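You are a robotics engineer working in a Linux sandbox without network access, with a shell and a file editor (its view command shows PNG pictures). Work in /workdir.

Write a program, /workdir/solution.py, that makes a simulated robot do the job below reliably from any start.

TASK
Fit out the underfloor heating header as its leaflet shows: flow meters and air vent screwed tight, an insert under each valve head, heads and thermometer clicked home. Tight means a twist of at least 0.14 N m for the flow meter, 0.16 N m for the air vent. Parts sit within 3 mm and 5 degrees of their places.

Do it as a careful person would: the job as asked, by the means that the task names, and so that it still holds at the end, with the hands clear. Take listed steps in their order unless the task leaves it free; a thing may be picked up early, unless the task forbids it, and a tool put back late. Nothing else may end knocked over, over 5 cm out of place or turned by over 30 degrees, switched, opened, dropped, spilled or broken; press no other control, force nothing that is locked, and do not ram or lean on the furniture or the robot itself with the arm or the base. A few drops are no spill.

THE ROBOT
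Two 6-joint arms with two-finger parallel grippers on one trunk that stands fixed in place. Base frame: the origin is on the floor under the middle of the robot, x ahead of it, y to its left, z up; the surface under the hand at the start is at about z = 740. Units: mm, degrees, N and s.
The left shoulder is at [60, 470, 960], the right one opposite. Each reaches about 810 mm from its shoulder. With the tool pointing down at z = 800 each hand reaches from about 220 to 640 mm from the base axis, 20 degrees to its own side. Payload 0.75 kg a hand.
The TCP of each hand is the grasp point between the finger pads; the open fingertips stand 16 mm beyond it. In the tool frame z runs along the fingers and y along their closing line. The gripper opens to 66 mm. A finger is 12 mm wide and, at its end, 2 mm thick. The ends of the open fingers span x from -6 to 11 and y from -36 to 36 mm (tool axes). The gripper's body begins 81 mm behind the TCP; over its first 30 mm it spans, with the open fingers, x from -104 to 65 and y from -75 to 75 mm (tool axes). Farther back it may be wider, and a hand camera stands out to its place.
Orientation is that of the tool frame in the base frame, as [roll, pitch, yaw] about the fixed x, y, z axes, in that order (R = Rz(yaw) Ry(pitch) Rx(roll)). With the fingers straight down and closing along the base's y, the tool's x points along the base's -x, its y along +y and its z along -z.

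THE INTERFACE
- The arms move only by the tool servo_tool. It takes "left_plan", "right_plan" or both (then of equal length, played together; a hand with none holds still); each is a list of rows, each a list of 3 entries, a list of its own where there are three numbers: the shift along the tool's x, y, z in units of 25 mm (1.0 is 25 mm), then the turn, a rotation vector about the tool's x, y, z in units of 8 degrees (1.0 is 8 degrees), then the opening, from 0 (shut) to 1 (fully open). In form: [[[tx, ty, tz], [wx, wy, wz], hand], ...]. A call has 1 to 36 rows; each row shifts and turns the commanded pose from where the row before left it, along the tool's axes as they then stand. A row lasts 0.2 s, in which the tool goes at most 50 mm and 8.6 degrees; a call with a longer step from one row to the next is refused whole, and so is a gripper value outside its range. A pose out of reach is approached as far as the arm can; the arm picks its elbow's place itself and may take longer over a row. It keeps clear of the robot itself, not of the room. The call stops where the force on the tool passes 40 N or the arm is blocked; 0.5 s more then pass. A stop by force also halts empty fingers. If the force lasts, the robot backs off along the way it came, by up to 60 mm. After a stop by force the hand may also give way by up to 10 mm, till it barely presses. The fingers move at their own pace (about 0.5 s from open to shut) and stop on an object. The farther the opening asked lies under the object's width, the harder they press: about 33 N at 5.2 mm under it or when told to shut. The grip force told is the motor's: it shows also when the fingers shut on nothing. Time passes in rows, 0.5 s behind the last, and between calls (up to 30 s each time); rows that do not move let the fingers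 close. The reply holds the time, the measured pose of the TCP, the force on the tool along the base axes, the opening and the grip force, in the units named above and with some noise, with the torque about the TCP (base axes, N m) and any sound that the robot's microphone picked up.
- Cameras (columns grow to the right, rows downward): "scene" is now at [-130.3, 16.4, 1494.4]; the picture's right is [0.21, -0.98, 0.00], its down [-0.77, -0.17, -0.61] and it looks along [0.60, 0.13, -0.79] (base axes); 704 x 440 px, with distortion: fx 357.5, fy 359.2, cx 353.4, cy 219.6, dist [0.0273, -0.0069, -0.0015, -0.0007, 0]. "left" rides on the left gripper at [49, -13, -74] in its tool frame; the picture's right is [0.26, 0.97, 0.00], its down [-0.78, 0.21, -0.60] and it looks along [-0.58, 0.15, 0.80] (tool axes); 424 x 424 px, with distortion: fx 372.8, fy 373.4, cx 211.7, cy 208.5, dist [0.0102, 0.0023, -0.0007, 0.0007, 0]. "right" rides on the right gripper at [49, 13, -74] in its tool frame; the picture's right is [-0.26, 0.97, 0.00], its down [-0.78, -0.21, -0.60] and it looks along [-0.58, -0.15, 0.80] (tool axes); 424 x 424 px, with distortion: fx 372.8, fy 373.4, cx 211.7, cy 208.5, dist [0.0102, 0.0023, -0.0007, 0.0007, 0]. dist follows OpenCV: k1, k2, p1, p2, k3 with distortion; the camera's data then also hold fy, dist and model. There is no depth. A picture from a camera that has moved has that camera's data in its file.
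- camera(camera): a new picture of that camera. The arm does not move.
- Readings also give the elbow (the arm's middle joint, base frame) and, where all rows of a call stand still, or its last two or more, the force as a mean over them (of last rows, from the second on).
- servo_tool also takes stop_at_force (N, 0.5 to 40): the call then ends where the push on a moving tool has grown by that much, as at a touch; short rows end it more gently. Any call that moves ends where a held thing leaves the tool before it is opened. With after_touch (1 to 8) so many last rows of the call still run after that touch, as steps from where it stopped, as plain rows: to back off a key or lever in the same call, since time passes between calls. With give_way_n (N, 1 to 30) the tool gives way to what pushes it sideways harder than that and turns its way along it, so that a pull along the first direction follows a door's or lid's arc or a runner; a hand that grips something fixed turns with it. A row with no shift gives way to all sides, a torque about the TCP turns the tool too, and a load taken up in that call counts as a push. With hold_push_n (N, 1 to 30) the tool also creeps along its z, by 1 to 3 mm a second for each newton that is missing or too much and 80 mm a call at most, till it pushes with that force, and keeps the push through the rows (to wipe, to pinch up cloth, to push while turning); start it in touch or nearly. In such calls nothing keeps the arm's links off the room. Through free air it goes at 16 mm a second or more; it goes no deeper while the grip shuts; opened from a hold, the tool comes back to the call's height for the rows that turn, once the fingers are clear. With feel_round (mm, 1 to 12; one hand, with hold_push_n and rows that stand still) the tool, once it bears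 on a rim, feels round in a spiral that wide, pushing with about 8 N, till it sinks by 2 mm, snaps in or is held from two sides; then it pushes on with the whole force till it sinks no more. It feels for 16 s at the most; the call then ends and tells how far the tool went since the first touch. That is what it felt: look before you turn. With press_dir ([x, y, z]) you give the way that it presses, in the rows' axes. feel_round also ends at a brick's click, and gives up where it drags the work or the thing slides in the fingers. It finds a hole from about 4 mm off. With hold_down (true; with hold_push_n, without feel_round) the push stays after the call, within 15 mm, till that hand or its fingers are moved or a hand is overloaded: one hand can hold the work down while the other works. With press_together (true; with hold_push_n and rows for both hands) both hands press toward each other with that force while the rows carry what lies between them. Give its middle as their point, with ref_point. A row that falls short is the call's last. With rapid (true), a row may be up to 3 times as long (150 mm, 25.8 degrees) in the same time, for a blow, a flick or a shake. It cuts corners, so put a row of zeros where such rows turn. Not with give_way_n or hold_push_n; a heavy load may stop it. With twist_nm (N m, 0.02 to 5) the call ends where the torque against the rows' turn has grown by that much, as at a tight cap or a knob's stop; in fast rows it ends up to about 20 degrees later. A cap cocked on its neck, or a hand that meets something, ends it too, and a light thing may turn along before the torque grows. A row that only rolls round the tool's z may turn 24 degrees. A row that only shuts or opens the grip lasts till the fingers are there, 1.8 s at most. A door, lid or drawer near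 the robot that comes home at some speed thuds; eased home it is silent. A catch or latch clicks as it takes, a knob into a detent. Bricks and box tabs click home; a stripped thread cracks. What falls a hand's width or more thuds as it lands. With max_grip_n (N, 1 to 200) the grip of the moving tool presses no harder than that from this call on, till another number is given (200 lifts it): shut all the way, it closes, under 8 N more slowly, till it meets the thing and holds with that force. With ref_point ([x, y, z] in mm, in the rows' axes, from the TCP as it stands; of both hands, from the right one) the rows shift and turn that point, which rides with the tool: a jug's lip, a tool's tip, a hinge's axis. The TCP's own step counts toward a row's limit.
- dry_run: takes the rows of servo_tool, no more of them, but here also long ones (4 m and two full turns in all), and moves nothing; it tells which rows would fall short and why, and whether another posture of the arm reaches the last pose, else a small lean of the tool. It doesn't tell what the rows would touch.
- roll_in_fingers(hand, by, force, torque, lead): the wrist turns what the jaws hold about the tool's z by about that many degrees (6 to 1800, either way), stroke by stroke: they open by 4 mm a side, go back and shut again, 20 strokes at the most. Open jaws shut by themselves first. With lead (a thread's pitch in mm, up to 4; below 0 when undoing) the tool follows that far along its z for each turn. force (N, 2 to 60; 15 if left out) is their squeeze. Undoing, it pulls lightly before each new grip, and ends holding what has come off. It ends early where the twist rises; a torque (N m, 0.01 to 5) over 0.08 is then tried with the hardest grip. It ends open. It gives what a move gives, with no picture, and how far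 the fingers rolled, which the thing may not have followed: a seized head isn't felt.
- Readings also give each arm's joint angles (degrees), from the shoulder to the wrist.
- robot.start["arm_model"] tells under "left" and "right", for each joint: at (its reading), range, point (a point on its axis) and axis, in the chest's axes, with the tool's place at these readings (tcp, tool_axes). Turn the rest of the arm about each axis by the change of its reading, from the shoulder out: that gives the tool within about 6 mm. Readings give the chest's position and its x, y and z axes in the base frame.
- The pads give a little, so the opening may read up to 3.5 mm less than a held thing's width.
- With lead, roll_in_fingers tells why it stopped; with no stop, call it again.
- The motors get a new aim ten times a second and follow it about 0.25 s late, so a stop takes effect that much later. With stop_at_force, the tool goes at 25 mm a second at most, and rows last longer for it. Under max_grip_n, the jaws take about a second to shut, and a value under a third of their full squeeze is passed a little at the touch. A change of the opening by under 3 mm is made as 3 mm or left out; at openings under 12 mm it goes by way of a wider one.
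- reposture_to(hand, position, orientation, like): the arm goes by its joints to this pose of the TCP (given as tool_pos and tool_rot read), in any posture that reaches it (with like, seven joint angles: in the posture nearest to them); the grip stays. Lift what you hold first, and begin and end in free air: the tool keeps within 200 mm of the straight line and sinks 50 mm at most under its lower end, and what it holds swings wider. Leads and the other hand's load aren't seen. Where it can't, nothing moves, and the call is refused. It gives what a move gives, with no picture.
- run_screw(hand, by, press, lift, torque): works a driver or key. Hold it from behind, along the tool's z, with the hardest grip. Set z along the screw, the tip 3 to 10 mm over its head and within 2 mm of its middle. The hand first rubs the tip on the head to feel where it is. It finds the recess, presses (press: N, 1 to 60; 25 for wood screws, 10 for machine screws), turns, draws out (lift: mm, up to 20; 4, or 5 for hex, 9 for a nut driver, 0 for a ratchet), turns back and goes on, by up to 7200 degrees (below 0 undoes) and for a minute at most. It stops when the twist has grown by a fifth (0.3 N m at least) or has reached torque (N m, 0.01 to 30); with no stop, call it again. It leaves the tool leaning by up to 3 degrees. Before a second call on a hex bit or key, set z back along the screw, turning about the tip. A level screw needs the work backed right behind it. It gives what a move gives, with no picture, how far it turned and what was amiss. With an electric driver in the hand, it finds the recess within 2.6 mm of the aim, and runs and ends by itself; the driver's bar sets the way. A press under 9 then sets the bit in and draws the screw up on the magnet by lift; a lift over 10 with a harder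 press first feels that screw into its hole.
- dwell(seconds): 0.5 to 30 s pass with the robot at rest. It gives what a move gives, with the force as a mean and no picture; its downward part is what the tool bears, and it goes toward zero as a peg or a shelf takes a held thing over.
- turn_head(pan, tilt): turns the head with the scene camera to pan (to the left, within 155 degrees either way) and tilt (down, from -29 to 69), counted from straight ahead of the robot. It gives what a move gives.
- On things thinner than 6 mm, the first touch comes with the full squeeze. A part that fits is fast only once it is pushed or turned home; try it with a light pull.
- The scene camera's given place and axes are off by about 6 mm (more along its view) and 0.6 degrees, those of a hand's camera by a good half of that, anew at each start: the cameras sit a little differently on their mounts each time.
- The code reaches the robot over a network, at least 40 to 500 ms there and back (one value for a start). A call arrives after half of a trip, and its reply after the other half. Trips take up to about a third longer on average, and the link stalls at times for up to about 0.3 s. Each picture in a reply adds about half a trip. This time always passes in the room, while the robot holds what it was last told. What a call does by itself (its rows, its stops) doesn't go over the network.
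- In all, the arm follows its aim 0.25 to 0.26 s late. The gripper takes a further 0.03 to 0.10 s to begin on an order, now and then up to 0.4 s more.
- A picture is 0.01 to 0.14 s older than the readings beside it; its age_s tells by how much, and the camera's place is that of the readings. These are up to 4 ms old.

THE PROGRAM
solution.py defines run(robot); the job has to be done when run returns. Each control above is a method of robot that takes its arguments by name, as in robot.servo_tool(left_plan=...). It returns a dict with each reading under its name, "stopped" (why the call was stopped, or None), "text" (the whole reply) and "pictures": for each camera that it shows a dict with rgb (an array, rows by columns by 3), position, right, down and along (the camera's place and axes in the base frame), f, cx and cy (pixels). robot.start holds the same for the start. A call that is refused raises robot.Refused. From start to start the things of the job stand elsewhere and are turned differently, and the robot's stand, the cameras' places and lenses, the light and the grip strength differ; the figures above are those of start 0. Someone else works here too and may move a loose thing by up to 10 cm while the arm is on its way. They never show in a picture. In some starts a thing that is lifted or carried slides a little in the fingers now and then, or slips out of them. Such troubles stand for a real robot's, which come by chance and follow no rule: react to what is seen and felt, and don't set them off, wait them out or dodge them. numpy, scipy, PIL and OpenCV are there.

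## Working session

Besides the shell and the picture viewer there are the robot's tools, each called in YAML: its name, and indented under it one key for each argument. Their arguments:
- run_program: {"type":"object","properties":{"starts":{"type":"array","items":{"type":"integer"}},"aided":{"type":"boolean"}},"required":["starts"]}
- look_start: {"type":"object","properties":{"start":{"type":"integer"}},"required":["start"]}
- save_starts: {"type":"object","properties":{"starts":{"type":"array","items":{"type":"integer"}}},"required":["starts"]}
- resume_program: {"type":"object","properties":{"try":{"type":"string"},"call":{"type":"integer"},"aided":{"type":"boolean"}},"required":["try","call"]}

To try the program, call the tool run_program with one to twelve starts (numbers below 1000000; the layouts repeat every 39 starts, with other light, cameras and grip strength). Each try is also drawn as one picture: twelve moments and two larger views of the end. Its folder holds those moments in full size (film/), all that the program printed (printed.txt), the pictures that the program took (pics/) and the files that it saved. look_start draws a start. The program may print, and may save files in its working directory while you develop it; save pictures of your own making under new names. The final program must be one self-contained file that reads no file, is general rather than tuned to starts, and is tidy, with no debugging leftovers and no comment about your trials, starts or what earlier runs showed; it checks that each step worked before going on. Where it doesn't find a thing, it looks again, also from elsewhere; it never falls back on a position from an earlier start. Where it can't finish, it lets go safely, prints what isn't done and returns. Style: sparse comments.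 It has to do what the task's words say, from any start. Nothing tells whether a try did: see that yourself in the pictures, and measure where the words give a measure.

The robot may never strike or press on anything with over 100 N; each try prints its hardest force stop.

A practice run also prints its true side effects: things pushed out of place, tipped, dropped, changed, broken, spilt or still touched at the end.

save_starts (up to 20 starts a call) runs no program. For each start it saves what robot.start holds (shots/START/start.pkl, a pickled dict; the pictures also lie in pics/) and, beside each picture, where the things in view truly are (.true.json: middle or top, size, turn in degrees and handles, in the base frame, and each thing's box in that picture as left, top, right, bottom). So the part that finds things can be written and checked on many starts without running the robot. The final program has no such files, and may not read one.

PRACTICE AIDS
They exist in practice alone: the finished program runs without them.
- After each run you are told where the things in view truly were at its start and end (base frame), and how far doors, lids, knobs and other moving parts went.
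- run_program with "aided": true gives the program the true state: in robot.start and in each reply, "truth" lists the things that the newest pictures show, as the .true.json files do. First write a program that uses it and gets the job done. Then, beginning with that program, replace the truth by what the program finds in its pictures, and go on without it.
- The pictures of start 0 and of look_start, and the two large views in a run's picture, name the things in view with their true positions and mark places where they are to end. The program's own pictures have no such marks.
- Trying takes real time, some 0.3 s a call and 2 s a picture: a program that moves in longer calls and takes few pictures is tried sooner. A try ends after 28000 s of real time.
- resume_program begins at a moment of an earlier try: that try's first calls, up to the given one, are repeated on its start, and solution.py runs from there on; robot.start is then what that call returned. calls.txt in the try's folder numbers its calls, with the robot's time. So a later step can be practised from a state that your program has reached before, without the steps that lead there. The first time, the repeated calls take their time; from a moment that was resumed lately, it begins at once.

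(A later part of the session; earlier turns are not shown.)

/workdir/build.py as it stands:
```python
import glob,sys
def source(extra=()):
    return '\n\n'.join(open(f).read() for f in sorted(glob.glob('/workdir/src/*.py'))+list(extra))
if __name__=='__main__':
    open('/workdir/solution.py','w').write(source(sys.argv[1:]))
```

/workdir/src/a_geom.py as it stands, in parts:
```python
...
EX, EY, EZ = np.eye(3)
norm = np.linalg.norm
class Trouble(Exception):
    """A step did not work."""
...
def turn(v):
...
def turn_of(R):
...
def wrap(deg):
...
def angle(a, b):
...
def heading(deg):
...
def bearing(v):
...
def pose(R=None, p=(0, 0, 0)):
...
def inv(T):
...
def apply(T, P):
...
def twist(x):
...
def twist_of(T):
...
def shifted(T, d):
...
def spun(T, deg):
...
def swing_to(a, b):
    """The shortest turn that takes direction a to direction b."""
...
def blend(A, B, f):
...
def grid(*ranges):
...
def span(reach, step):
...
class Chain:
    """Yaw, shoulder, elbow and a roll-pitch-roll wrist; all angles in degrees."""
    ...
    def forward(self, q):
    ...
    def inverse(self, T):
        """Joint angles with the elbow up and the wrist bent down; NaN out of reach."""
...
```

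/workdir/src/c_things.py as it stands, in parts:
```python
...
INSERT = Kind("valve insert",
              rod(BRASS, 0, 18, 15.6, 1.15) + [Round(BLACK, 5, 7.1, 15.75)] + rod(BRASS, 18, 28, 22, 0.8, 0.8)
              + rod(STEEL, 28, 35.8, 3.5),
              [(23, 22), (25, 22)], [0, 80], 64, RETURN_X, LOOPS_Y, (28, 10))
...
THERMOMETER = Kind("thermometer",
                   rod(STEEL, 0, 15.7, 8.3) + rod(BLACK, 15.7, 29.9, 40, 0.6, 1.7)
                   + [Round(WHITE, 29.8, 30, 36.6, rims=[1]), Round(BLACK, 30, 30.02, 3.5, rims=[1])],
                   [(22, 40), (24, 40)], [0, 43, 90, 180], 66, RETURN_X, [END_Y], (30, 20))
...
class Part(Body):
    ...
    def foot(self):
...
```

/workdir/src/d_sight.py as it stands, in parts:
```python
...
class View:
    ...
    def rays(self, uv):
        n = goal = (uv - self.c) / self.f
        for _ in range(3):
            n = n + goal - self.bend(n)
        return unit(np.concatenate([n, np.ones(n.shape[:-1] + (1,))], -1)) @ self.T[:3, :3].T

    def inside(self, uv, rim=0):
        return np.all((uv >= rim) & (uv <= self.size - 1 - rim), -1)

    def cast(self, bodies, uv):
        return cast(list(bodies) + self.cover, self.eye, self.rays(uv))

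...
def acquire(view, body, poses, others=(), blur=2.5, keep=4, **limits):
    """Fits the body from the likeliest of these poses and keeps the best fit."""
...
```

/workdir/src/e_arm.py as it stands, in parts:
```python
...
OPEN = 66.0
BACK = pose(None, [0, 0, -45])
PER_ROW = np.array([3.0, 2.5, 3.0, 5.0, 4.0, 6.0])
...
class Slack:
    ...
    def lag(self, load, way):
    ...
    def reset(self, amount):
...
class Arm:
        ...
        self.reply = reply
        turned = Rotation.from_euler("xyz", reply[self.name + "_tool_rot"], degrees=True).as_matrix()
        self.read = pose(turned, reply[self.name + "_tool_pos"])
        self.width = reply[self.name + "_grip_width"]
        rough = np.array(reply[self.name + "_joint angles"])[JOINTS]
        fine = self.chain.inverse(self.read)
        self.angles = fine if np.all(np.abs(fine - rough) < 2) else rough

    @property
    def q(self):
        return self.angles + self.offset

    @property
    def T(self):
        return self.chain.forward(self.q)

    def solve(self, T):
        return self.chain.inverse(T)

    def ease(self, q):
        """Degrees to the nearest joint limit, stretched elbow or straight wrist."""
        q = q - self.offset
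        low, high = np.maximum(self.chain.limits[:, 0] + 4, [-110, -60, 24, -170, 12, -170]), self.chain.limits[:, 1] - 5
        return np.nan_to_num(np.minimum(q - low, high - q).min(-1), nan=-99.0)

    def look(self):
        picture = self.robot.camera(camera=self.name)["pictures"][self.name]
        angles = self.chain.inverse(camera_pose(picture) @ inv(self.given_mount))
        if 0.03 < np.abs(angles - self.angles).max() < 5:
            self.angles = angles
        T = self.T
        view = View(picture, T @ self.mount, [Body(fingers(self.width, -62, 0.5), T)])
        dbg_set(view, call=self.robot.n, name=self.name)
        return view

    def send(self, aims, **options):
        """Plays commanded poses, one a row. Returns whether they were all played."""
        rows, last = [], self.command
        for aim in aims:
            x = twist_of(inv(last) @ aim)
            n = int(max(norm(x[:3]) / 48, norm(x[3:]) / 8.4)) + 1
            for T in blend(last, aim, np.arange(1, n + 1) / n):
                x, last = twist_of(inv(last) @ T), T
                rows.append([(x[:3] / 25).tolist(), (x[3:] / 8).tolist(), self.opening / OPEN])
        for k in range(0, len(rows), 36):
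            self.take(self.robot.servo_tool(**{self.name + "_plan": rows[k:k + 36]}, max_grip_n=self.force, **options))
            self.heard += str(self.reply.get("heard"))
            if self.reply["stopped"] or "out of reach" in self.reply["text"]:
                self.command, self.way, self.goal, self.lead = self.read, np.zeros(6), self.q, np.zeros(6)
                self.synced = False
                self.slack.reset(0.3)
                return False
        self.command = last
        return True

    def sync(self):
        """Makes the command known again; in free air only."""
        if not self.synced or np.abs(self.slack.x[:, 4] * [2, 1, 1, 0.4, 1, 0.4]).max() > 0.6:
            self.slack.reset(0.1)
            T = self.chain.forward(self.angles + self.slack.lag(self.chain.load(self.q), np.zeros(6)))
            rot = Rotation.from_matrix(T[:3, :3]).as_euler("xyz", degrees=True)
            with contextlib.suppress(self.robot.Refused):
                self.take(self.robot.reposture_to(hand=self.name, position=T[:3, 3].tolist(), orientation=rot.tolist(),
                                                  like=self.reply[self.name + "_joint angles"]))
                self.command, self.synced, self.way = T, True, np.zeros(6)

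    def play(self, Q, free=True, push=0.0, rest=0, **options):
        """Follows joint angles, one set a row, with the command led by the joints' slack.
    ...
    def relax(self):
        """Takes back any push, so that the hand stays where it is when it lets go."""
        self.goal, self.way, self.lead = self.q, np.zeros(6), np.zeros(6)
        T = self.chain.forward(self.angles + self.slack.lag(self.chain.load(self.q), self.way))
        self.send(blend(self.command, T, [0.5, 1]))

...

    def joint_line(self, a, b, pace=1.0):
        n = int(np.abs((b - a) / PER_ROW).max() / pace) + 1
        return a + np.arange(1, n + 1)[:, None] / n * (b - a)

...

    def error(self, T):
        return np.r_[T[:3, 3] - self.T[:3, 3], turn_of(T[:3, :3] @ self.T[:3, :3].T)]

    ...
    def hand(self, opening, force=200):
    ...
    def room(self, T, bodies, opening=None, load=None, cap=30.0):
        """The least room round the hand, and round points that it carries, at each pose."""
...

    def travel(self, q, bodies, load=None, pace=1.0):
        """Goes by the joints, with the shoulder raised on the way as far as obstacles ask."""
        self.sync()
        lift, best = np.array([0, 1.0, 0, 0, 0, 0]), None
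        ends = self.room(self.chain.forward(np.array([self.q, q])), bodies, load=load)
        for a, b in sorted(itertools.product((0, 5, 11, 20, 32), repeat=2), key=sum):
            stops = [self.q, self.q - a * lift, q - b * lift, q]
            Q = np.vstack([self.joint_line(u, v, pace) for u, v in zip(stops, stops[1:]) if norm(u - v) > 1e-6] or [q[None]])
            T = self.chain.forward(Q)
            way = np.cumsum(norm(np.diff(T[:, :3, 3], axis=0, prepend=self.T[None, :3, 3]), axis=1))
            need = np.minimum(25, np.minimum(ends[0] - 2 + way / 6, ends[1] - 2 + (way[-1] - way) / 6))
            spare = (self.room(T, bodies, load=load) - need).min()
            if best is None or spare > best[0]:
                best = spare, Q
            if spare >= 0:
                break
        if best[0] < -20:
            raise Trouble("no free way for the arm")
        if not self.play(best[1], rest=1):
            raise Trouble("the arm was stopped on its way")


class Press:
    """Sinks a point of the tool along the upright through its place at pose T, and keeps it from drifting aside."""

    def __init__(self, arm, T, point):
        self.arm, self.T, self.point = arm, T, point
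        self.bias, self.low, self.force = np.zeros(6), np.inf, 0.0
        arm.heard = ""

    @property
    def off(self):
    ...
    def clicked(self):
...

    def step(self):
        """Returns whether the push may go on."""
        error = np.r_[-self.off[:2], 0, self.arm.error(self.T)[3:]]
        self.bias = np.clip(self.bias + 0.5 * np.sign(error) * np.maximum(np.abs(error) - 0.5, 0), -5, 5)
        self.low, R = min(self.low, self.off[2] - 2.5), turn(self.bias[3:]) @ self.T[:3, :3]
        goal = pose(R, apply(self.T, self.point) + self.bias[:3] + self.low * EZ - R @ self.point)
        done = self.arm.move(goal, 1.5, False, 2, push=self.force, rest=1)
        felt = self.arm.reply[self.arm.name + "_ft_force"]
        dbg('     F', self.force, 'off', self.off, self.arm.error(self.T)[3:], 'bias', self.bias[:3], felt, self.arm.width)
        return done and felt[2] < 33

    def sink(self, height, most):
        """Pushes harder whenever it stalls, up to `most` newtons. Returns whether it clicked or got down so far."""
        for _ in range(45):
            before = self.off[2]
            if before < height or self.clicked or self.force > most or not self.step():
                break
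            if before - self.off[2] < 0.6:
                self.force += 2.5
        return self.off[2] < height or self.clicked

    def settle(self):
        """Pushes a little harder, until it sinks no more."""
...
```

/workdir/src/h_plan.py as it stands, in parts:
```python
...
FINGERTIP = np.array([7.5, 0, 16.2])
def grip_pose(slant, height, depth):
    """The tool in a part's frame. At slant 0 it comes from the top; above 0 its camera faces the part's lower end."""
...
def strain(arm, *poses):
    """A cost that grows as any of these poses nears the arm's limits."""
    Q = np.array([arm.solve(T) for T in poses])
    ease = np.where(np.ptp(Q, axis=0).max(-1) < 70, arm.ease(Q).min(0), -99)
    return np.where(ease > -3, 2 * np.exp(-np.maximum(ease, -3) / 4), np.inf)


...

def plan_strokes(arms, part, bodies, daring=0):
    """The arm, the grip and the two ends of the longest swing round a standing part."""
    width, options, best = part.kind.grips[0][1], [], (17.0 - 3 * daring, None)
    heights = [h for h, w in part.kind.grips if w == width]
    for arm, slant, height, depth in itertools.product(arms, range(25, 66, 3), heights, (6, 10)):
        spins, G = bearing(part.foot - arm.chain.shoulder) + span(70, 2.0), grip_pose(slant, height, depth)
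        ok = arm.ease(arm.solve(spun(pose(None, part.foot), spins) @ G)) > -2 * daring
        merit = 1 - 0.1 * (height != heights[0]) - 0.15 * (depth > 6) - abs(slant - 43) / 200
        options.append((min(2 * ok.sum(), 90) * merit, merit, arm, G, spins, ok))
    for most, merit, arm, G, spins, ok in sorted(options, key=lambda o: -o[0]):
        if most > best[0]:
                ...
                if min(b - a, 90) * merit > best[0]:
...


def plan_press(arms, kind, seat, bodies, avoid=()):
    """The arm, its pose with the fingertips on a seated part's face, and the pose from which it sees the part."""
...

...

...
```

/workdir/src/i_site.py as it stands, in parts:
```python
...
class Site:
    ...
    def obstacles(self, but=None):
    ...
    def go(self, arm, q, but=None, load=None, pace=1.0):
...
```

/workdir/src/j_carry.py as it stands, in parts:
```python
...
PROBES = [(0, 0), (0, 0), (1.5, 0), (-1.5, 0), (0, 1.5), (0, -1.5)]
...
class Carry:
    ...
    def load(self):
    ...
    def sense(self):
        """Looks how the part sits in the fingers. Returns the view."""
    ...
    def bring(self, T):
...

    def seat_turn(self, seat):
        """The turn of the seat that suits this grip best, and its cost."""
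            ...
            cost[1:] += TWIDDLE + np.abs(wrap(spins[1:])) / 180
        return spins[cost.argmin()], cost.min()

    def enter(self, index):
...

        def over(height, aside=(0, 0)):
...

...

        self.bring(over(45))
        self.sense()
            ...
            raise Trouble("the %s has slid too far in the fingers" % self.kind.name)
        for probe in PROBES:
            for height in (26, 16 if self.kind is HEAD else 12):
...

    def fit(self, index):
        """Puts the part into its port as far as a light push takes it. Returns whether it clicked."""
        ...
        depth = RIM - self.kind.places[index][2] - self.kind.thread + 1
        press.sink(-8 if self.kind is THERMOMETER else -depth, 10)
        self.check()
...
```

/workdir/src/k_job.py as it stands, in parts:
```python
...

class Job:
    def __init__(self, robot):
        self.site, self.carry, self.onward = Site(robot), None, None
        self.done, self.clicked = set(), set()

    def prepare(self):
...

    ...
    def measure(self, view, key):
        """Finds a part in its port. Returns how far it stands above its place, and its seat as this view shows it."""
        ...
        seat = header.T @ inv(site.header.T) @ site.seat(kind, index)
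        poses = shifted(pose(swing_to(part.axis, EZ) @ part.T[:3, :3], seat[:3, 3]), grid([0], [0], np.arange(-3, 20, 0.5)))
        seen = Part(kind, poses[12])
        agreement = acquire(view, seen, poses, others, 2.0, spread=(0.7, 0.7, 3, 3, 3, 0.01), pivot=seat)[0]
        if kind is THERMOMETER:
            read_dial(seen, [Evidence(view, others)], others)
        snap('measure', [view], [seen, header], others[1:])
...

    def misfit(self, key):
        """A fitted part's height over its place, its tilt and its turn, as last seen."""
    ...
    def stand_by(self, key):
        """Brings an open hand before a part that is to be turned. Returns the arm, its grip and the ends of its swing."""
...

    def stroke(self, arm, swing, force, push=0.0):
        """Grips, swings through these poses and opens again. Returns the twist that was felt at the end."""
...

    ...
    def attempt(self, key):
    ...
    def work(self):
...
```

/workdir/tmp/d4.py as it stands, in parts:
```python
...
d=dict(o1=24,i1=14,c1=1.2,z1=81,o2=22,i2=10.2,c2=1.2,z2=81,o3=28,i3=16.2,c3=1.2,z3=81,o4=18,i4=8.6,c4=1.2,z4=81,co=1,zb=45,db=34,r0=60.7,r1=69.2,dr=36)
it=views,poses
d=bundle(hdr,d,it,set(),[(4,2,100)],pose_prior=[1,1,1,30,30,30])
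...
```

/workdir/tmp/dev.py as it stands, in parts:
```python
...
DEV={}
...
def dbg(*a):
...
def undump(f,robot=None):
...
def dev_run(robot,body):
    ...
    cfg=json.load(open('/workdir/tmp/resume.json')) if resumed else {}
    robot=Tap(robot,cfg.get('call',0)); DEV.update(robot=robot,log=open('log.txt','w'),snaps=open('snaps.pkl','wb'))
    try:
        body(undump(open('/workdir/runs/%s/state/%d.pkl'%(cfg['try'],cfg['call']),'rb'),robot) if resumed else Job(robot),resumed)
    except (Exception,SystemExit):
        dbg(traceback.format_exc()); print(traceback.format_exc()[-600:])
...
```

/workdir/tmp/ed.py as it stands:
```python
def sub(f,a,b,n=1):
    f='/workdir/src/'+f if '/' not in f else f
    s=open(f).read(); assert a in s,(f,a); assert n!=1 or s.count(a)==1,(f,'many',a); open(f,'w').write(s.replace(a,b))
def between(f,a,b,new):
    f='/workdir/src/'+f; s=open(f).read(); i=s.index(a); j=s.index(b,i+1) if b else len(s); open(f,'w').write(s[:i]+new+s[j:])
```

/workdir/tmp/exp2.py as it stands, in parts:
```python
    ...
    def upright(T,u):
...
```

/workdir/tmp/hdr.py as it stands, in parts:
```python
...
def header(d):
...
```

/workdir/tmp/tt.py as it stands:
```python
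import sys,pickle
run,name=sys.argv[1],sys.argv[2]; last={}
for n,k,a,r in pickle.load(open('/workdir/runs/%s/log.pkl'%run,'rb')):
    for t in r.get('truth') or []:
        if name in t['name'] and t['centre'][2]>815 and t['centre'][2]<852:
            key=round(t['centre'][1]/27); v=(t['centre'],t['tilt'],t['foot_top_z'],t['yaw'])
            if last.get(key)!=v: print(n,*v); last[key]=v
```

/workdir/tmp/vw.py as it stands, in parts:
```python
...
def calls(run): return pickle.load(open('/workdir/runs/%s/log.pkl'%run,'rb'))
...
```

```bash
cd /workdir && export OMP_NUM_THREADS=1 OPENBLAS_NUM_THREADS=1 && cat > tmp/tq.py <<'E'
exec(open('/workdir/tmp/vw.py').read())
run,name,a0,a1=sys.argv[1],sys.argv[2],int(sys.argv[3]),int(sys.argv[4]); s=int(run.split('start')[1])%39
st=pickle.load(open(f'/workdir/shots/{s}/start.pkl','rb')); ch=Chain(st['arm_model'][name],st['chest position']); C=None
rd=lambda r:pose(Rotation.from_euler('xyz',r[name+'_tool_rot'],degrees=True).as_matrix(),r[name+'_tool_pos'])
for n,k,a,r in calls(run):
    if k=='reposture_to' and a['hand']==name: C=pose(Rotation.from_euler('xyz',a['orientation'],degrees=True).as_matrix(),a['position'])
    elif k=='servo_tool' and name+'_plan' in a and C is not None:
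        for t,w,h in a[name+'_plan']: C=C@twist(np.r_[np.array(t)*25,np.array(w)*8])
    else: continue
    q=ch.inverse(rd(r)); c=ch.inverse(C)
    if a0<=n<=a1: print(n,k[:5],len(a.get(name+'_plan',[])),'q',q.round(1),'lag',(c-q).round(2),'STOP' if r['stopped'] else '')
    if r['stopped']: C=rd(r)
E
python3 tmp/tq.py 024_start2 left 72 99; python3 - <<'E'
exec(open('/workdir/tmp/vw.py').read())
for c in (71,85,100):
    j=undump(open('/workdir/runs/024_start2/state/%d.pkl'%c,'rb')); a=j.site.arms[0]; print(a.slack.x.round(2).tolist(), a.chain.load(a.q).round(2))
E
```

```text
72 servo 36 q [ 33.   54.4  59.4 -38.7  56.3 -78.6] lag [ 0.15 -0.27 -0.4   0.05 -0.01 -0.55] 
73 servo 1 q [ 33.   54.4  59.4 -38.7  56.3 -78.6] lag [ 0.15 -0.27 -0.4   0.05 -0.01 -0.55] 
75 servo 1 q [ 33.   54.3  59.4 -38.7  56.2 -78.7] lag [ 0.15 -0.25 -0.46  0.06  0.07 -0.49] 
76 servo 2 q [ 33.1  54.7  58.3 -38.7  56.1 -79. ] lag [ 0.26 -0.45 -0.82 -0.31 -0.05 -0.04] 
77 servo 6 q [ 31.7  58.5  56.3 -39.2  54.2 -79. ] lag [-0.01 -0.28 -1.36 -0.36  0.43 -0.28] 
79 servo 4 q [ 31.3  60.9  53.3 -39.7  54.6 -79.5] lag [-0.19 -0.71 -0.64  0.04  0.   -0.47] 
80 servo 3 q [ 30.8  61.1  53.9 -39.   54.  -80.1] lag [-0.05 -0.66  0.05 -0.04  0.08 -0.19] 
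81 servo 2 q [ 30.8  61.2  53.5 -39.   54.1 -80.3] lag [-0.08 -0.77 -1.02  0.15 -0.02 -0.11] 
82 servo 1 q [ 30.8  61.2  53.5 -39.   53.8 -80. ] lag [-0.08 -0.79 -1.01  0.14  0.22 -0.38] 
83 servo 1 q [ 30.8  61.1  53.5 -38.8  53.7 -80.3] lag [ 0.01 -0.74 -1.   -0.02  0.3  -0.12] 
84 servo 12 q [ 30.8  55.2  52.6 -36.6  59.2 -84.4] lag [-0.08 -3.47 -0.17  0.09 -0.08 -0.11] 
86 servo 26 q [ 41.4  58.2  45.   37.4  22.8 -48.1] lag [ 0.33 -0.5  -0.87 -1.   -0.21  1.37] 
88 servo 8 q [ 41.8  59.8  44.9  39.3  21.2 -50.2] lag [ 0.09 -0.27 -0.62 -0.61 -0.23  0.62] 
90 servo 8 q [ 41.7  61.5  46.4  41.8  19.7 -53.1] lag [-0.27 -0.49 -0.54 -0.39  0.17  0.39] 
92 servo 12 q [ 41.6  63.3  43.5  42.6  19.8 -54.4] lag [ 0.13 -0.68 -0.71  0.61 -0.39 -0.46] 
93 servo 4 q [ 41.6  62.8  45.6  45.1  19.  -57. ] lag [ 0.09 -3.04 -0.68 -1.29  0.25  1.32] 
95 servo 8 q [ 41.6  63.8  44.5  44.8  19.3 -56.9] lag [ 0.15 -0.37 -0.96  0.19 -0.47 -0.01] 
96 servo 6 q [ 41.6  63.8  44.3  43.6  19.7 -55.7] lag [ 0.15  0.13 -0.78  2.32 -1.12 -2.25] STOP
97 servo 2 q [ 41.6  63.8  44.4  44.2  19.6 -56.4] lag [ 0.   -1.8  -0.37 -0.49 -0.11  0.62] 
98 servo 1 q [ 41.6  63.5  44.5  46.   18.9 -58. ] lag [ 0.01 -1.51 -0.41 -2.26  0.61  2.26] 
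99 servo 11 q [ 40.3  50.4  63.4  67.4  15.7 -80.9] lag [-0.16 -1.76  0.39 -1.26  0.18  1.21] 
[[-0.0, 0.0, 0.14, 0.0, 0.06], [-0.03, -1.64, 0.48, 0.8, 0.06], [-0.27, 0.03, 0.18, 0.54, -0.07], [0.0, -0.37, 0.17, -0.07, -0.07], [-0.04, -0.28, 0.16, -0.19, 0.19], [-0.06, 0.0, 0.07, 0.0, 0.19]] [ 0.    0.9   0.81 -0.58 -0.14  0.  ]
[[-0.0, 0.0, 0.14, 0.0, 0.07], [-0.02, -1.66, 0.48, 0.83, -0.38], [-0.26, 0.07, 0.15, 0.47, 0.56], [0.02, -0.39, 0.14, -0.14, 0.17], [-0.05, -0.29, 0.12, -0.16, -0.07], [-0.06, 0.0, 0.07, 0.0, 0.02]] [0.   1.03 0.84 0.45 0.13 0.  ]
[[-0.0, 0.0, 0.15, 0.0, -0.01], [-0.01, -1.63, 0.48, 0.85, 1.3], [-0.25, 0.06, 0.14, 0.46, 0.03], [0.01, -0.37, 0.14, -0.13, -1.46], [-0.03, -0.28, 0.11, -0.15, 0.34], [-0.05, 0.0, 0.1, 0.0, 1.35]] [ 0.    1.04  0.9  -0.25  0.18  0.  ]
```

```bash
cd /workdir && export OMP_NUM_THREADS=1 OPENBLAS_NUM_THREADS=1 && cp -r src tmp/src_ctx7 && cat > tmp/e1.py <<'E'
exec(open('/workdir/tmp/ed.py').read())
sub('e_arm.py','''                self.command, self.way, self.goal, self.lead = self.read, np.zeros(6), self.q, np.zeros(6)
                self.synced = False
                self.slack.reset(0.3)
                return False''','''                self.slack.reset(0.3)
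                self.command, self.way, self.goal, self.lead = self.at_rest(), np.zeros(6), self.q, np.zeros(6)
                self.synced = False
                return False''')
sub('e_arm.py','''    def sync(self):''','''    def at_rest(self):
        """The command under which the arm stays where it is and pushes on nothing."""
        return self.chain.forward(self.angles + self.slack.lag(self.chain.load(self.q), np.zeros(6)))

    def sync(self):''')
sub('e_arm.py','''            T = self.chain.forward(self.angles + self.slack.lag(self.chain.load(self.q), np.zeros(6)))
            rot =''','''            T = self.at_rest()
            rot =''')
sub('e_arm.py','''        T = self.chain.forward(self.angles + self.slack.lag(self.chain.load(self.q), self.way))
        self.send(blend(self.command, T, [0.5, 1]))''','''        self.send(blend(self.command, self.at_rest(), [0.5, 1]))''')
between('e_arm.py','    def joint_line(','    def error(','''    def paced(self, Q, pace=1.0, least=1):
        """Rows along a path of joint angles, slow enough for friction to stay under the force limit."""
        steps = np.abs(np.diff(Q, axis=0)) / PER_ROW
        steps[:, 2] *= np.clip(45 / (Q[1:, 2] - 20), 1, 3)
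        time = np.r_[0, np.cumsum(np.maximum(steps.max(1) / pace, least / len(steps)))]
        rows = np.linspace(0, time[-1], int(time[-1] + 0.99) + 1)[1:]
        return np.stack([np.interp(rows, time, q) for q in Q.T], -1)

    def follow(self, path, least=1, free=True, **options):
        """Goes through the poses that `path` gives from where the hand is; in free air it tries again after a stop."""
        for pace in (1.0, 0.5, 0.3):
            Q = self.solve(path(self.T if free else self.chain.forward(self.goal), np.linspace(0, 1, 41)))
            if self.ease(Q[1:]).min() < -9 or np.isnan(Q).any():
                raise Trouble("a move leaves the arm's reach")
            done = self.play(self.paced(Q, 1.3 * pace, least), free, **options)
            if done or not free:
                return done
        raise Trouble("the arm is stopped")

    def move(self, T, step=6.0, free=True, rows=1, **options):
        """Goes straight to a pose, `step` mm a row."""
        x = twist_of(inv(self.T if free else self.chain.forward(self.goal)) @ T)
        least = int(max(norm(x[:3]), 3 * norm(x[3:])) / step) + rows
        return self.follow(lambda start, shares: blend(start, T, shares), least, free, **options)

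    def swing(self, T, by, **options):
        """Goes round the upright through a pose's origin; `by` is the tool's pose in that frame."""
        def path(start, shares):
            spin = bearing((inv(T) @ start @ inv(by))[:3, 0])
            return spun(T, spin * (1 - shares)) @ by
        return self.follow(path, 3, rest=1, **options)

''')
between('e_arm.py','    def travel(','class Press','''    def route(self, q, bodies, load, pace):
        """A way by the joints, with the shoulder raised as far as obstacles ask."""
        lift, best = np.array([0, 1.0, 0, 0, 0, 0]), None
        ends = self.room(self.chain.forward(np.array([self.q, q])), bodies, load=load)
        for a, b in sorted(itertools.product((0, 5, 11, 20, 32), repeat=2), key=sum):
            stops = [self.q, self.q - a * lift, q - b * lift, q]
            legs = [np.linspace(u, v, 12) for u, v in zip(stops, stops[1:]) if norm(u - v) > 1e-6]
            Q = np.vstack([self.paced(leg, pace) for leg in legs] or [q[None]])
            T = self.chain.forward(Q)
            way = np.cumsum(norm(np.diff(T[:, :3, 3], axis=0, prepend=self.T[None, :3, 3]), axis=1))
            need = np.minimum(25, np.minimum(ends[0] - 2 + way / 6, ends[1] - 2 + (way[-1] - way) / 6))
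            spare = (self.room(T, bodies, load=load) - need).min()
            if best is None or spare > best[0]:
                best = spare, Q
            if spare >= 0:
                break
        if best[0] < -20:
            raise Trouble("no free way for the arm")
        return best[1]

    def travel(self, q, bodies, load=None, pace=1.0):
        for slower in (1.0, 0.5):
            self.sync()
            if self.play(self.route(q, bodies, load, pace * slower), rest=1):
                return
        raise Trouble("the arm was stopped on its way")


''')
between('e_arm.py','    def step(self):','    def sink(','''    @property
    def aim(self):
        R = turn(self.bias[3:]) @ self.T[:3, :3]
        return pose(R, apply(self.T, self.point) + self.bias[:3] + self.low * EZ - R @ self.point)

    def step(self):
        """Returns whether the push may go on."""
        error = np.r_[-self.off[:2], 0, self.arm.error(self.T)[3:]]
        self.bias = np.clip(self.bias + 0.5 * np.sign(error) * np.maximum(np.abs(error) - 0.5, 0), -5, 5)
        self.low = min(self.low, self.off[2] - 2.5)
        done = self.arm.move(self.aim, 1.5, False, 2, push=self.force, rest=1)
        felt = self.arm.reply[self.arm.name + "_ft_force"]
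        dbg('     F', self.force, 'off', self.off, 'bias', self.bias[:3], felt, self.arm.width)
        return done and felt[2] < 33

    def touch(self, height, lean):
        """Comes down on a top that stands so high and leans so far aside, and from then on aims to set it upright."""
        self.T = shifted(self.T, lean)
        self.sink(height - 2, 0)
        self.sink(height + 2.5, 5)
        self.T = shifted(self.T, np.r_[self.off[:2], 0] - lean)
        self.force = 7.5

    def rock(self, reach=3.5):
        """Circles under the push, so that what is cocked can settle."""
        self.force, self.bias[:2] = min(self.force, 22.5), self.bias[:2] / 2
        circle = np.r_[0.5, np.ones(15), 0.6, 0.3, 0][:, None] * reach * heading(40.0 * np.arange(19))
        Q = self.arm.solve(shifted(self.aim, circle))
        if np.isfinite(Q).all():
            self.arm.play(Q, False, self.force, 1)
        dbg('     rocked', self.off, self.arm.reply[self.arm.name + "_ft_force"])

''')
sub('h_plan.py','''    return np.where(ease > -3, 2 * np.exp(-np.maximum(ease, -3) / 4), np.inf)''','''    stretch = np.maximum(50 - Q[..., 2].min(0), 0) / 10
    return np.where(ease > -3, 2 * np.exp(-np.maximum(ease, -3) / 4) + stretch ** 2, np.inf)''')
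between('h_plan.py','def plan_strokes','def plan_press','''def longest_swing(arms, part, bodies, elbow, least, daring):
    """The arm, the grip and the two ends of the longest swing round a standing part."""
    width, options, best = part.kind.grips[0][1], [], (least, None)
    heights = [h for h, w in part.kind.grips if w == width]
    for arm, slant, height, depth in itertools.product(arms, range(25, 66, 3), heights, (6, 10)):
        spins, G = bearing(part.foot - arm.chain.shoulder) + span(70, 2.0), grip_pose(slant, height, depth)
        Q = arm.solve(spun(pose(None, part.foot), spins) @ G)
        ok = (arm.ease(Q) > -2 * daring) & (Q[:, 2] > elbow)
        merit = 1 - 0.1 * (height != heights[0]) - 0.15 * (depth > 6) - abs(slant - 40) / 150
        options.append((min(2 * ok.sum(), 80) * merit, merit, arm, G, spins, ok))
    for most, merit, arm, G, spins, ok in sorted(options, key=lambda o: -o[0]):
        if most > best[0]:
            ok[ok] = arm.room(spun(pose(None, part.foot), spins[ok]) @ G, bodies, width + 9, cap=5) > 1 - daring
            for a, b in spins[np.flatnonzero(np.diff(np.r_[0, ok, 0])).reshape(-1, 2) - [0, 1]]:
                if min(b - a, 80) * merit > best[0]:
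                    best = min(b - a, 80) * merit, (arm, G, (a + b) / 2 + np.array([1, -1]) * min(b - a, 84) / 2)
    return best[1]


def plan_strokes(arms, part, bodies):
    """The same, with the elbow well bent and with room to spare where that can be had."""
    for demands in ((48, 42, 0), (42, 32, 0), (0, 17, 0), (0, 14, 1), (0, 11, 2), (0, 8, 3), (0, 5, 4)):
        found = longest_swing(arms, part, bodies, *demands)
        if found:
            return found
    raise Trouble("there is no room to turn the %s" % part.kind.name)


''')
sub('j_carry.py','''    def seat_turn(self, seat):''','''    def seat_turn(self, seat, near=None):''')
sub('j_carry.py','''        return spins[cost.argmin()], cost.min()''','''        k = np.argmin(cost if near is None else cost + np.minimum(np.abs(wrap(spins - near)) / 20, 1.5))
        return spins[k], cost[k]''')
between('j_carry.py','        self.bring(over(45))','        for probe in PROBES','''        for _ in range(3):
            self.bring(over(45))
            self.sense()
            before, (spin, cost) = spin, self.seat_turn(seat, spin)
            if cost > 14:
                raise Trouble("the %s has slid too far in the fingers" % self.kind.name)
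            if abs(wrap(spin - before)) < 10:
                break
''')
sub('j_carry.py','else -depth, 10)','else -depth, 7.5)')
between('k_job.py','        poses = shifted(pose(swing_to','        if kind is THERMOMETER:\n            read_dial','''        upright = pose(swing_to(part.axis, EZ) @ part.T[:3, :3], seat[:3, 3])
        leans = turn(grid(*[span(7 * (kind is INSERT), 7)] * 2, [0]))
        poses = shifted((upright @ NECK @ pose(leans) @ inv(NECK))[:, None], grid([0], [0], np.arange(-3, 20, 0.5)))
        seen = Part(kind, shifted(upright, 3 * EZ))
        acquire(view, seen, poses.reshape(-1, 4, 4), others, 2.0, 6, spread=(0.7, 0.7, 3, 4, 4, 0.01))
        near = shifted(upright, (seen.foot[2] - seat[2, 3]) * EZ)
        agreement = fit(seen, [view], others, (0.5, 0.5, 3, 10, 10, 0.01), ((3, 1.5), (3, 1)), near @ NECK, near)[0]
''')
sub('k_job.py','''class Job:
''','''NECK = pose(None, [0, 0, 6])  # about here a part tilts in its port


class Job:
''')
sub('k_job.py','self.done, self.clicked = set(), set()','self.done, self.clicked, self.presses = set(), set(), collections.Counter()')
between('k_job.py','    def stroke(','    def fit(','''    def stroke(self, arm, ends, G, force, push=0.0):
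        """Grips at one end of a swing, goes to the other and opens again. Returns the turn and the twist felt last."""
        for _ in range(3):
            arm.swing(ends[0], G)
            if norm(arm.error(ends[0] @ G)[:3]) < 4:
                break
            arm.move(ends[0] @ G, 2)
        opening, before = arm.opening, arm.T
        arm.hand(0, force)
        if arm.width < opening - 16:
            arm.hand(opening)
            raise Trouble("the fingers have shut on nothing")
        done = arm.swing(ends[1], G, free=False, push=push)
        turned, torque = -turn_of(arm.T[:3, :3] @ before[:3, :3].T)[2], arm.torque(ends[1][:3, 3])
        dbg('    stroke', arm.width, turned, torque, arm.reply[arm.name + '_ft_force'], (before[:3,3] - (ends[0] @ G)[:3,3]), arm.error(ends[1] @ G)[:3])
        if push and done:
            arm.relax()
        arm.hand(opening, force)
        return turned, torque

    def screw(self, key):
        """Turns a part clockwise, stroke by stroke, until it is down and the fingers slip on it."""
        arm, G, spins = self.stand_by(key)
        heights, twists = [], []
        for _ in range(14):
            height, seat = self.measure(arm.look(), key)
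            heights.append(height)
            stalled = len(heights) > 1 and heights[-2] - height < 0.25
            if stalled and height < 0.8:
                rise = twists[-1] - min(twists)
                dbg('  rise', rise, twists)
                if rise > 0.16 or len(heights) > 2 and heights[-3] - height < 0.25:
                    arm.move(arm.T @ BACK)
                    return
            ends = spun(pose(None, seat[:3, 3] + np.clip(height - 0.6, 0, 9) * EZ), spins)
            if len(heights) == 1:
                arm.move(ends[0] @ G, 4)
            strokes = []
            while sum(turned for turned, _ in strokes) < 225:
                if len(strokes) > 4 + 400 / np.ptp(spins):
                    raise Trouble("the hand does not get round the %s" % key[0].name)
                strokes.append(self.stroke(arm, ends, G, 30 if stalled else 25, 6 * (stalled and height > 1)))
            twists.append(np.mean([torque for _, torque in strokes]))
            arm.swing(ends[0], G)
        raise Trouble("the %s does not screw down" % key[0].name)

    def align(self, key):
        """Turns the thermometer in its pocket until the triangle is at the front."""
        arm, G, (start, end) = self.stand_by(key)
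        for k in range(10 + int(180 / (start - end))):
            height, seat = self.measure(arm.look(), key)
            spin = np.clip(self.misfit(key)[2], end - start, start - end)
            if abs(spin) < 1.5:
                break
            first = (start + end + spin) / 2
            ends = spun(pose(None, seat[:3, 3] + height * EZ), np.array([first, first - spin]))
            if k == 0:
                arm.move(spun(ends[0], start - first) @ G, 4)
            self.stroke(arm, ends, G, 12)
        arm.move(arm.T @ BACK)

    def press(self, key):
        """Presses a part home with the fingertips on its top."""
        site, (kind, index) = self.site, key
        part, tried = site.fitted[key], []
        for most in (27.5, 30, 32.5):
            arm, T, V = plan_press(site.arms, kind, site.seat(kind, index), site.obstacles(part), tried)
            dbg('  press', arm.name, 'slant', angle(T[:3, 2], -EZ))
            tried.append(T[:3, 2])
            site.go(arm, arm.solve(V))
            arm.hand(OPEN)
            height, seat = self.measure(arm.look(), key)
            T = seat @ inv(site.seat(kind, index)) @ T
            lean = (part.axis - site.header.T[:3, 2]) * (kind.face[0] - NECK[2, 3]) * [1, 1, 0]
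            arm.move(shifted(V, max(T[2, 3] - V[2, 3] + height + 30, 0) * EZ))
            arm.hand(kind.face[1], 20)
            arm.move(shifted(T, lean + (height + 20) * EZ), 5)
            arm.move(shifted(T, lean + (height + 7) * EZ), 3)
            press = Press(arm, T, FINGERTIP)
            press.touch(height, lean)
            down = press.sink(1.5 if kind is INSERT or key in self.clicked else -3, most)
            if kind is INSERT or self.presses[key]:
                press.rock()
            if down or kind is INSERT:
                press.settle()
            if press.clicked:
                self.clicked.add(key)
            self.presses[key] += 1
            arm.relax()
            arm.move(shifted(arm.T, 18 * EZ), 3)
            arm.hand(OPEN)
            arm.move(arm.T @ pose(None, [0, 0, -15]))
            arm.move(V)
            self.measure(arm.look(), key)
            if self.home(key):
                return
        raise Trouble("the %s does not go home" % kind.name)

    def home(self, key):
        """Whether a pushed part sits well; the more it has been pressed, the less is to be gained by pressing again."""
        (height, tilt, _), presses = self.misfit(key), min(self.presses[key], 5)
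        if key in self.clicked:
            return height < 1.2 + 0.3 * presses and tilt < 2 + 0.5 * presses
        return height < 0.7 + 0.15 * presses and tilt < 2 + 0.5 * presses and presses > (key[0] is not INSERT)

''')
E
python3 tmp/e1.py; sed -n 1,15p src/a_geom.py; sed -n 84,122p src/a_geom.py; grep -n joint_line src/*.py
```

```text
import contextlib
import copy
import functools
import itertools

import cv2
import numpy as np
from scipy.optimize import least_squares, nnls
from scipy.spatial import ConvexHull
from scipy.spatial.transform import Rotation

EX, EY, EZ = np.eye(3)
norm = np.linalg.norm




def shifted(T, d):
    return pose(T[..., :3, :3], T[..., :3, 3] + d)


def spun(T, deg):
    return T @ pose(about(EZ, deg))


def swing_to(a, b):
    """The shortest turn that takes direction a to direction b."""
    n = np.cross(a, b)
    if norm(n) < 1e-6:
        n = np.cross(a, [0.3, 0.5, 0.8])
    return turn(unit(n) * angle(a, b))


def along(p, axis):
    return pose(swing_to(EZ, axis), p)


def blend(A, B, f):
    f = np.asarray(f, float)[..., None]
    return pose(A[:3, :3] @ turn(f * turn_of(A[:3, :3].T @ B[:3, :3])), A[:3, 3] + f * (B[:3, 3] - A[:3, 3]))


def grid(*ranges):
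    return np.stack(np.meshgrid(*ranges, indexing="ij"), -1).reshape(-1, len(ranges))


def span(reach, step):
    return np.arange(-reach, reach + step / 2, step)


# ---------------------------------------------------------------- kinematics

JOINTS = [0, 1, 3, 4, 5, 6]
```

```bash
cd /workdir && export OMP_NUM_THREADS=1 OPENBLAS_NUM_THREADS=1 && cat > tmp/e1.py <<'E'
exec(open('/workdir/tmp/ed.py').read())
sub('a_geom.py','import contextlib','import collections\nimport contextlib')
sub('e_arm.py','''            return spun(T, spin * (1 - shares)) @ by''','''            return spun(T, spin * (1 - shares)) @ blend(inv(spun(T, spin)) @ start, by, np.minimum(4 * shares, 1))''')
E
python3 tmp/e1.py; cat > tmp/main.py <<'E'
def run(robot):
    def body(job,resumed):
        if not resumed: job.prepare()
        job.__dict__.setdefault('presses',collections.Counter())
        if job.carry:
            fetch=job.fetch
            def once(kind,index): job.fetch=fetch; del job.__dict__['fetch']; job.carry=held
            held,job.carry=job.carry,None; job.fetch=once
        if resumed and DEV['cfg'].get('parts'):
            left=[DEV['cfg']['parts']]; attempt=Job.attempt
            def counted(self,key):
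                attempt(self,key); left[0]-=1
                if not left[0]: raise SystemExit
            Job.attempt=counted
        job.work()
        print('done',len(job.done))
    dev_run(robot,body)
E
sed -i "s/robot=Tap(robot,cfg.get('call',0)); DEV.update(/robot=Tap(robot,cfg.get('call',0)); DEV.update(cfg=cfg,/" tmp/dev.py
sed -i "s/    except (Exception,SystemExit):/    except SystemExit: pass\n    except Exception:/" tmp/dev.py
echo '{"try":"024_start2","call":875,"parts":1}' > tmp/resume.json; python3 build.py tmp/dev.py tmp/main.py && python3 -c "import solution"
```

```text
(no output)
```

resume_program:
  try: "024_start2"
  call: 875
  aided: true

```text
start 2: the program ran to its end; ended at 1935 s after 32 calls; force stops 19, the hardest at 40 N; side effects: none; picture: runs/025_start2/film.png
truly, at the start (base frame, mm): valve insert middle [394.0, 274.0, 758.0], turned -95.0 degrees; valve insert middle [755.0, 269.0, 758.0], turned -171.0 degrees; valve insert middle [413.0, 101.0, 758.0], turned 152.0 degrees; flow meter middle [642.0, 246.0, 753.0], turned -131.0 degrees; valve head middle [401.0, -122.0, 760.0], turned 68.0 degrees; flow meter middle [634.0, 146.0, 753.0], turned 2.0 degrees; valve head middle [448.0, -353.0, 760.0], turned -116.0 degrees; flow meter middle [453.0, 31.0, 756.0], turned -119.0 degrees; valve head middle [389.0, -204.0, 760.0], turned 30.0 degrees; air vent middle [724.0, -369.0, 756.0], turned -119.0 degrees; thermometer middle [536.0, -401.0, 755.0], turned 164.0 degrees; drilled block middle [527.0, 238.0, 750.0], turned -90.0 degrees; drilled block middle [607.0, -285.0, 751.0], turned -90.0 degrees
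truly, at the end (base frame, mm): valve insert middle [515.0, -55.0, 822.0], turned -46.0 degrees; valve insert middle [515.0, 55.0, 822.0], turned -166.0 degrees; valve insert middle [515.0, 0.0, 822.0], turned -139.0 degrees; flow meter middle [599.0, -55.0, 844.0], turned 111.0 degrees; valve head middle [401.0, -122.0, 760.0], turned 68.0 degrees; flow meter middle [599.0, 55.0, 844.0], turned 153.0 degrees; valve head middle [448.0, -353.0, 760.0], turned -116.0 degrees; flow meter middle [599.0, 0.0, 844.0], turned 119.0 degrees; valve head middle [389.0, -204.0, 760.0], turned 30.0 degrees; air vent middle [599.0, -125.0, 844.0], turned 174.0 degrees; thermometer middle [536.0, -401.0, 755.0], turned 164.0 degrees; drilled block middle [527.0, 238.0, 750.0], turned -90.0 degrees; leaflet middle [771.0, -30.0, 873.0], turned -90.0 degrees; drilled block middle [607.0, -285.0, 751.0], turned -90.0 degrees; red tray middle [512.0, -580.0, 752.0], turned -90.0 degrees; small flush button middle [452.0, 490.0, 752.0], turned -90.0 degrees
truly, parts that move: bench vice screw bar turns from 0 (shut) to 200 (open) degrees: 0 at the start, 0 to 0 on the way, 0 at the end; bench vice jaw slides from 0 (shut) to 80 (open) mm: 0 at the start, 0 to 0 on the way, 0 at the end; press tool jaw turns from 0 (shut) to 85 (open) degrees: -0 at the start, -0 to -0 on the way, -0 at the end
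```

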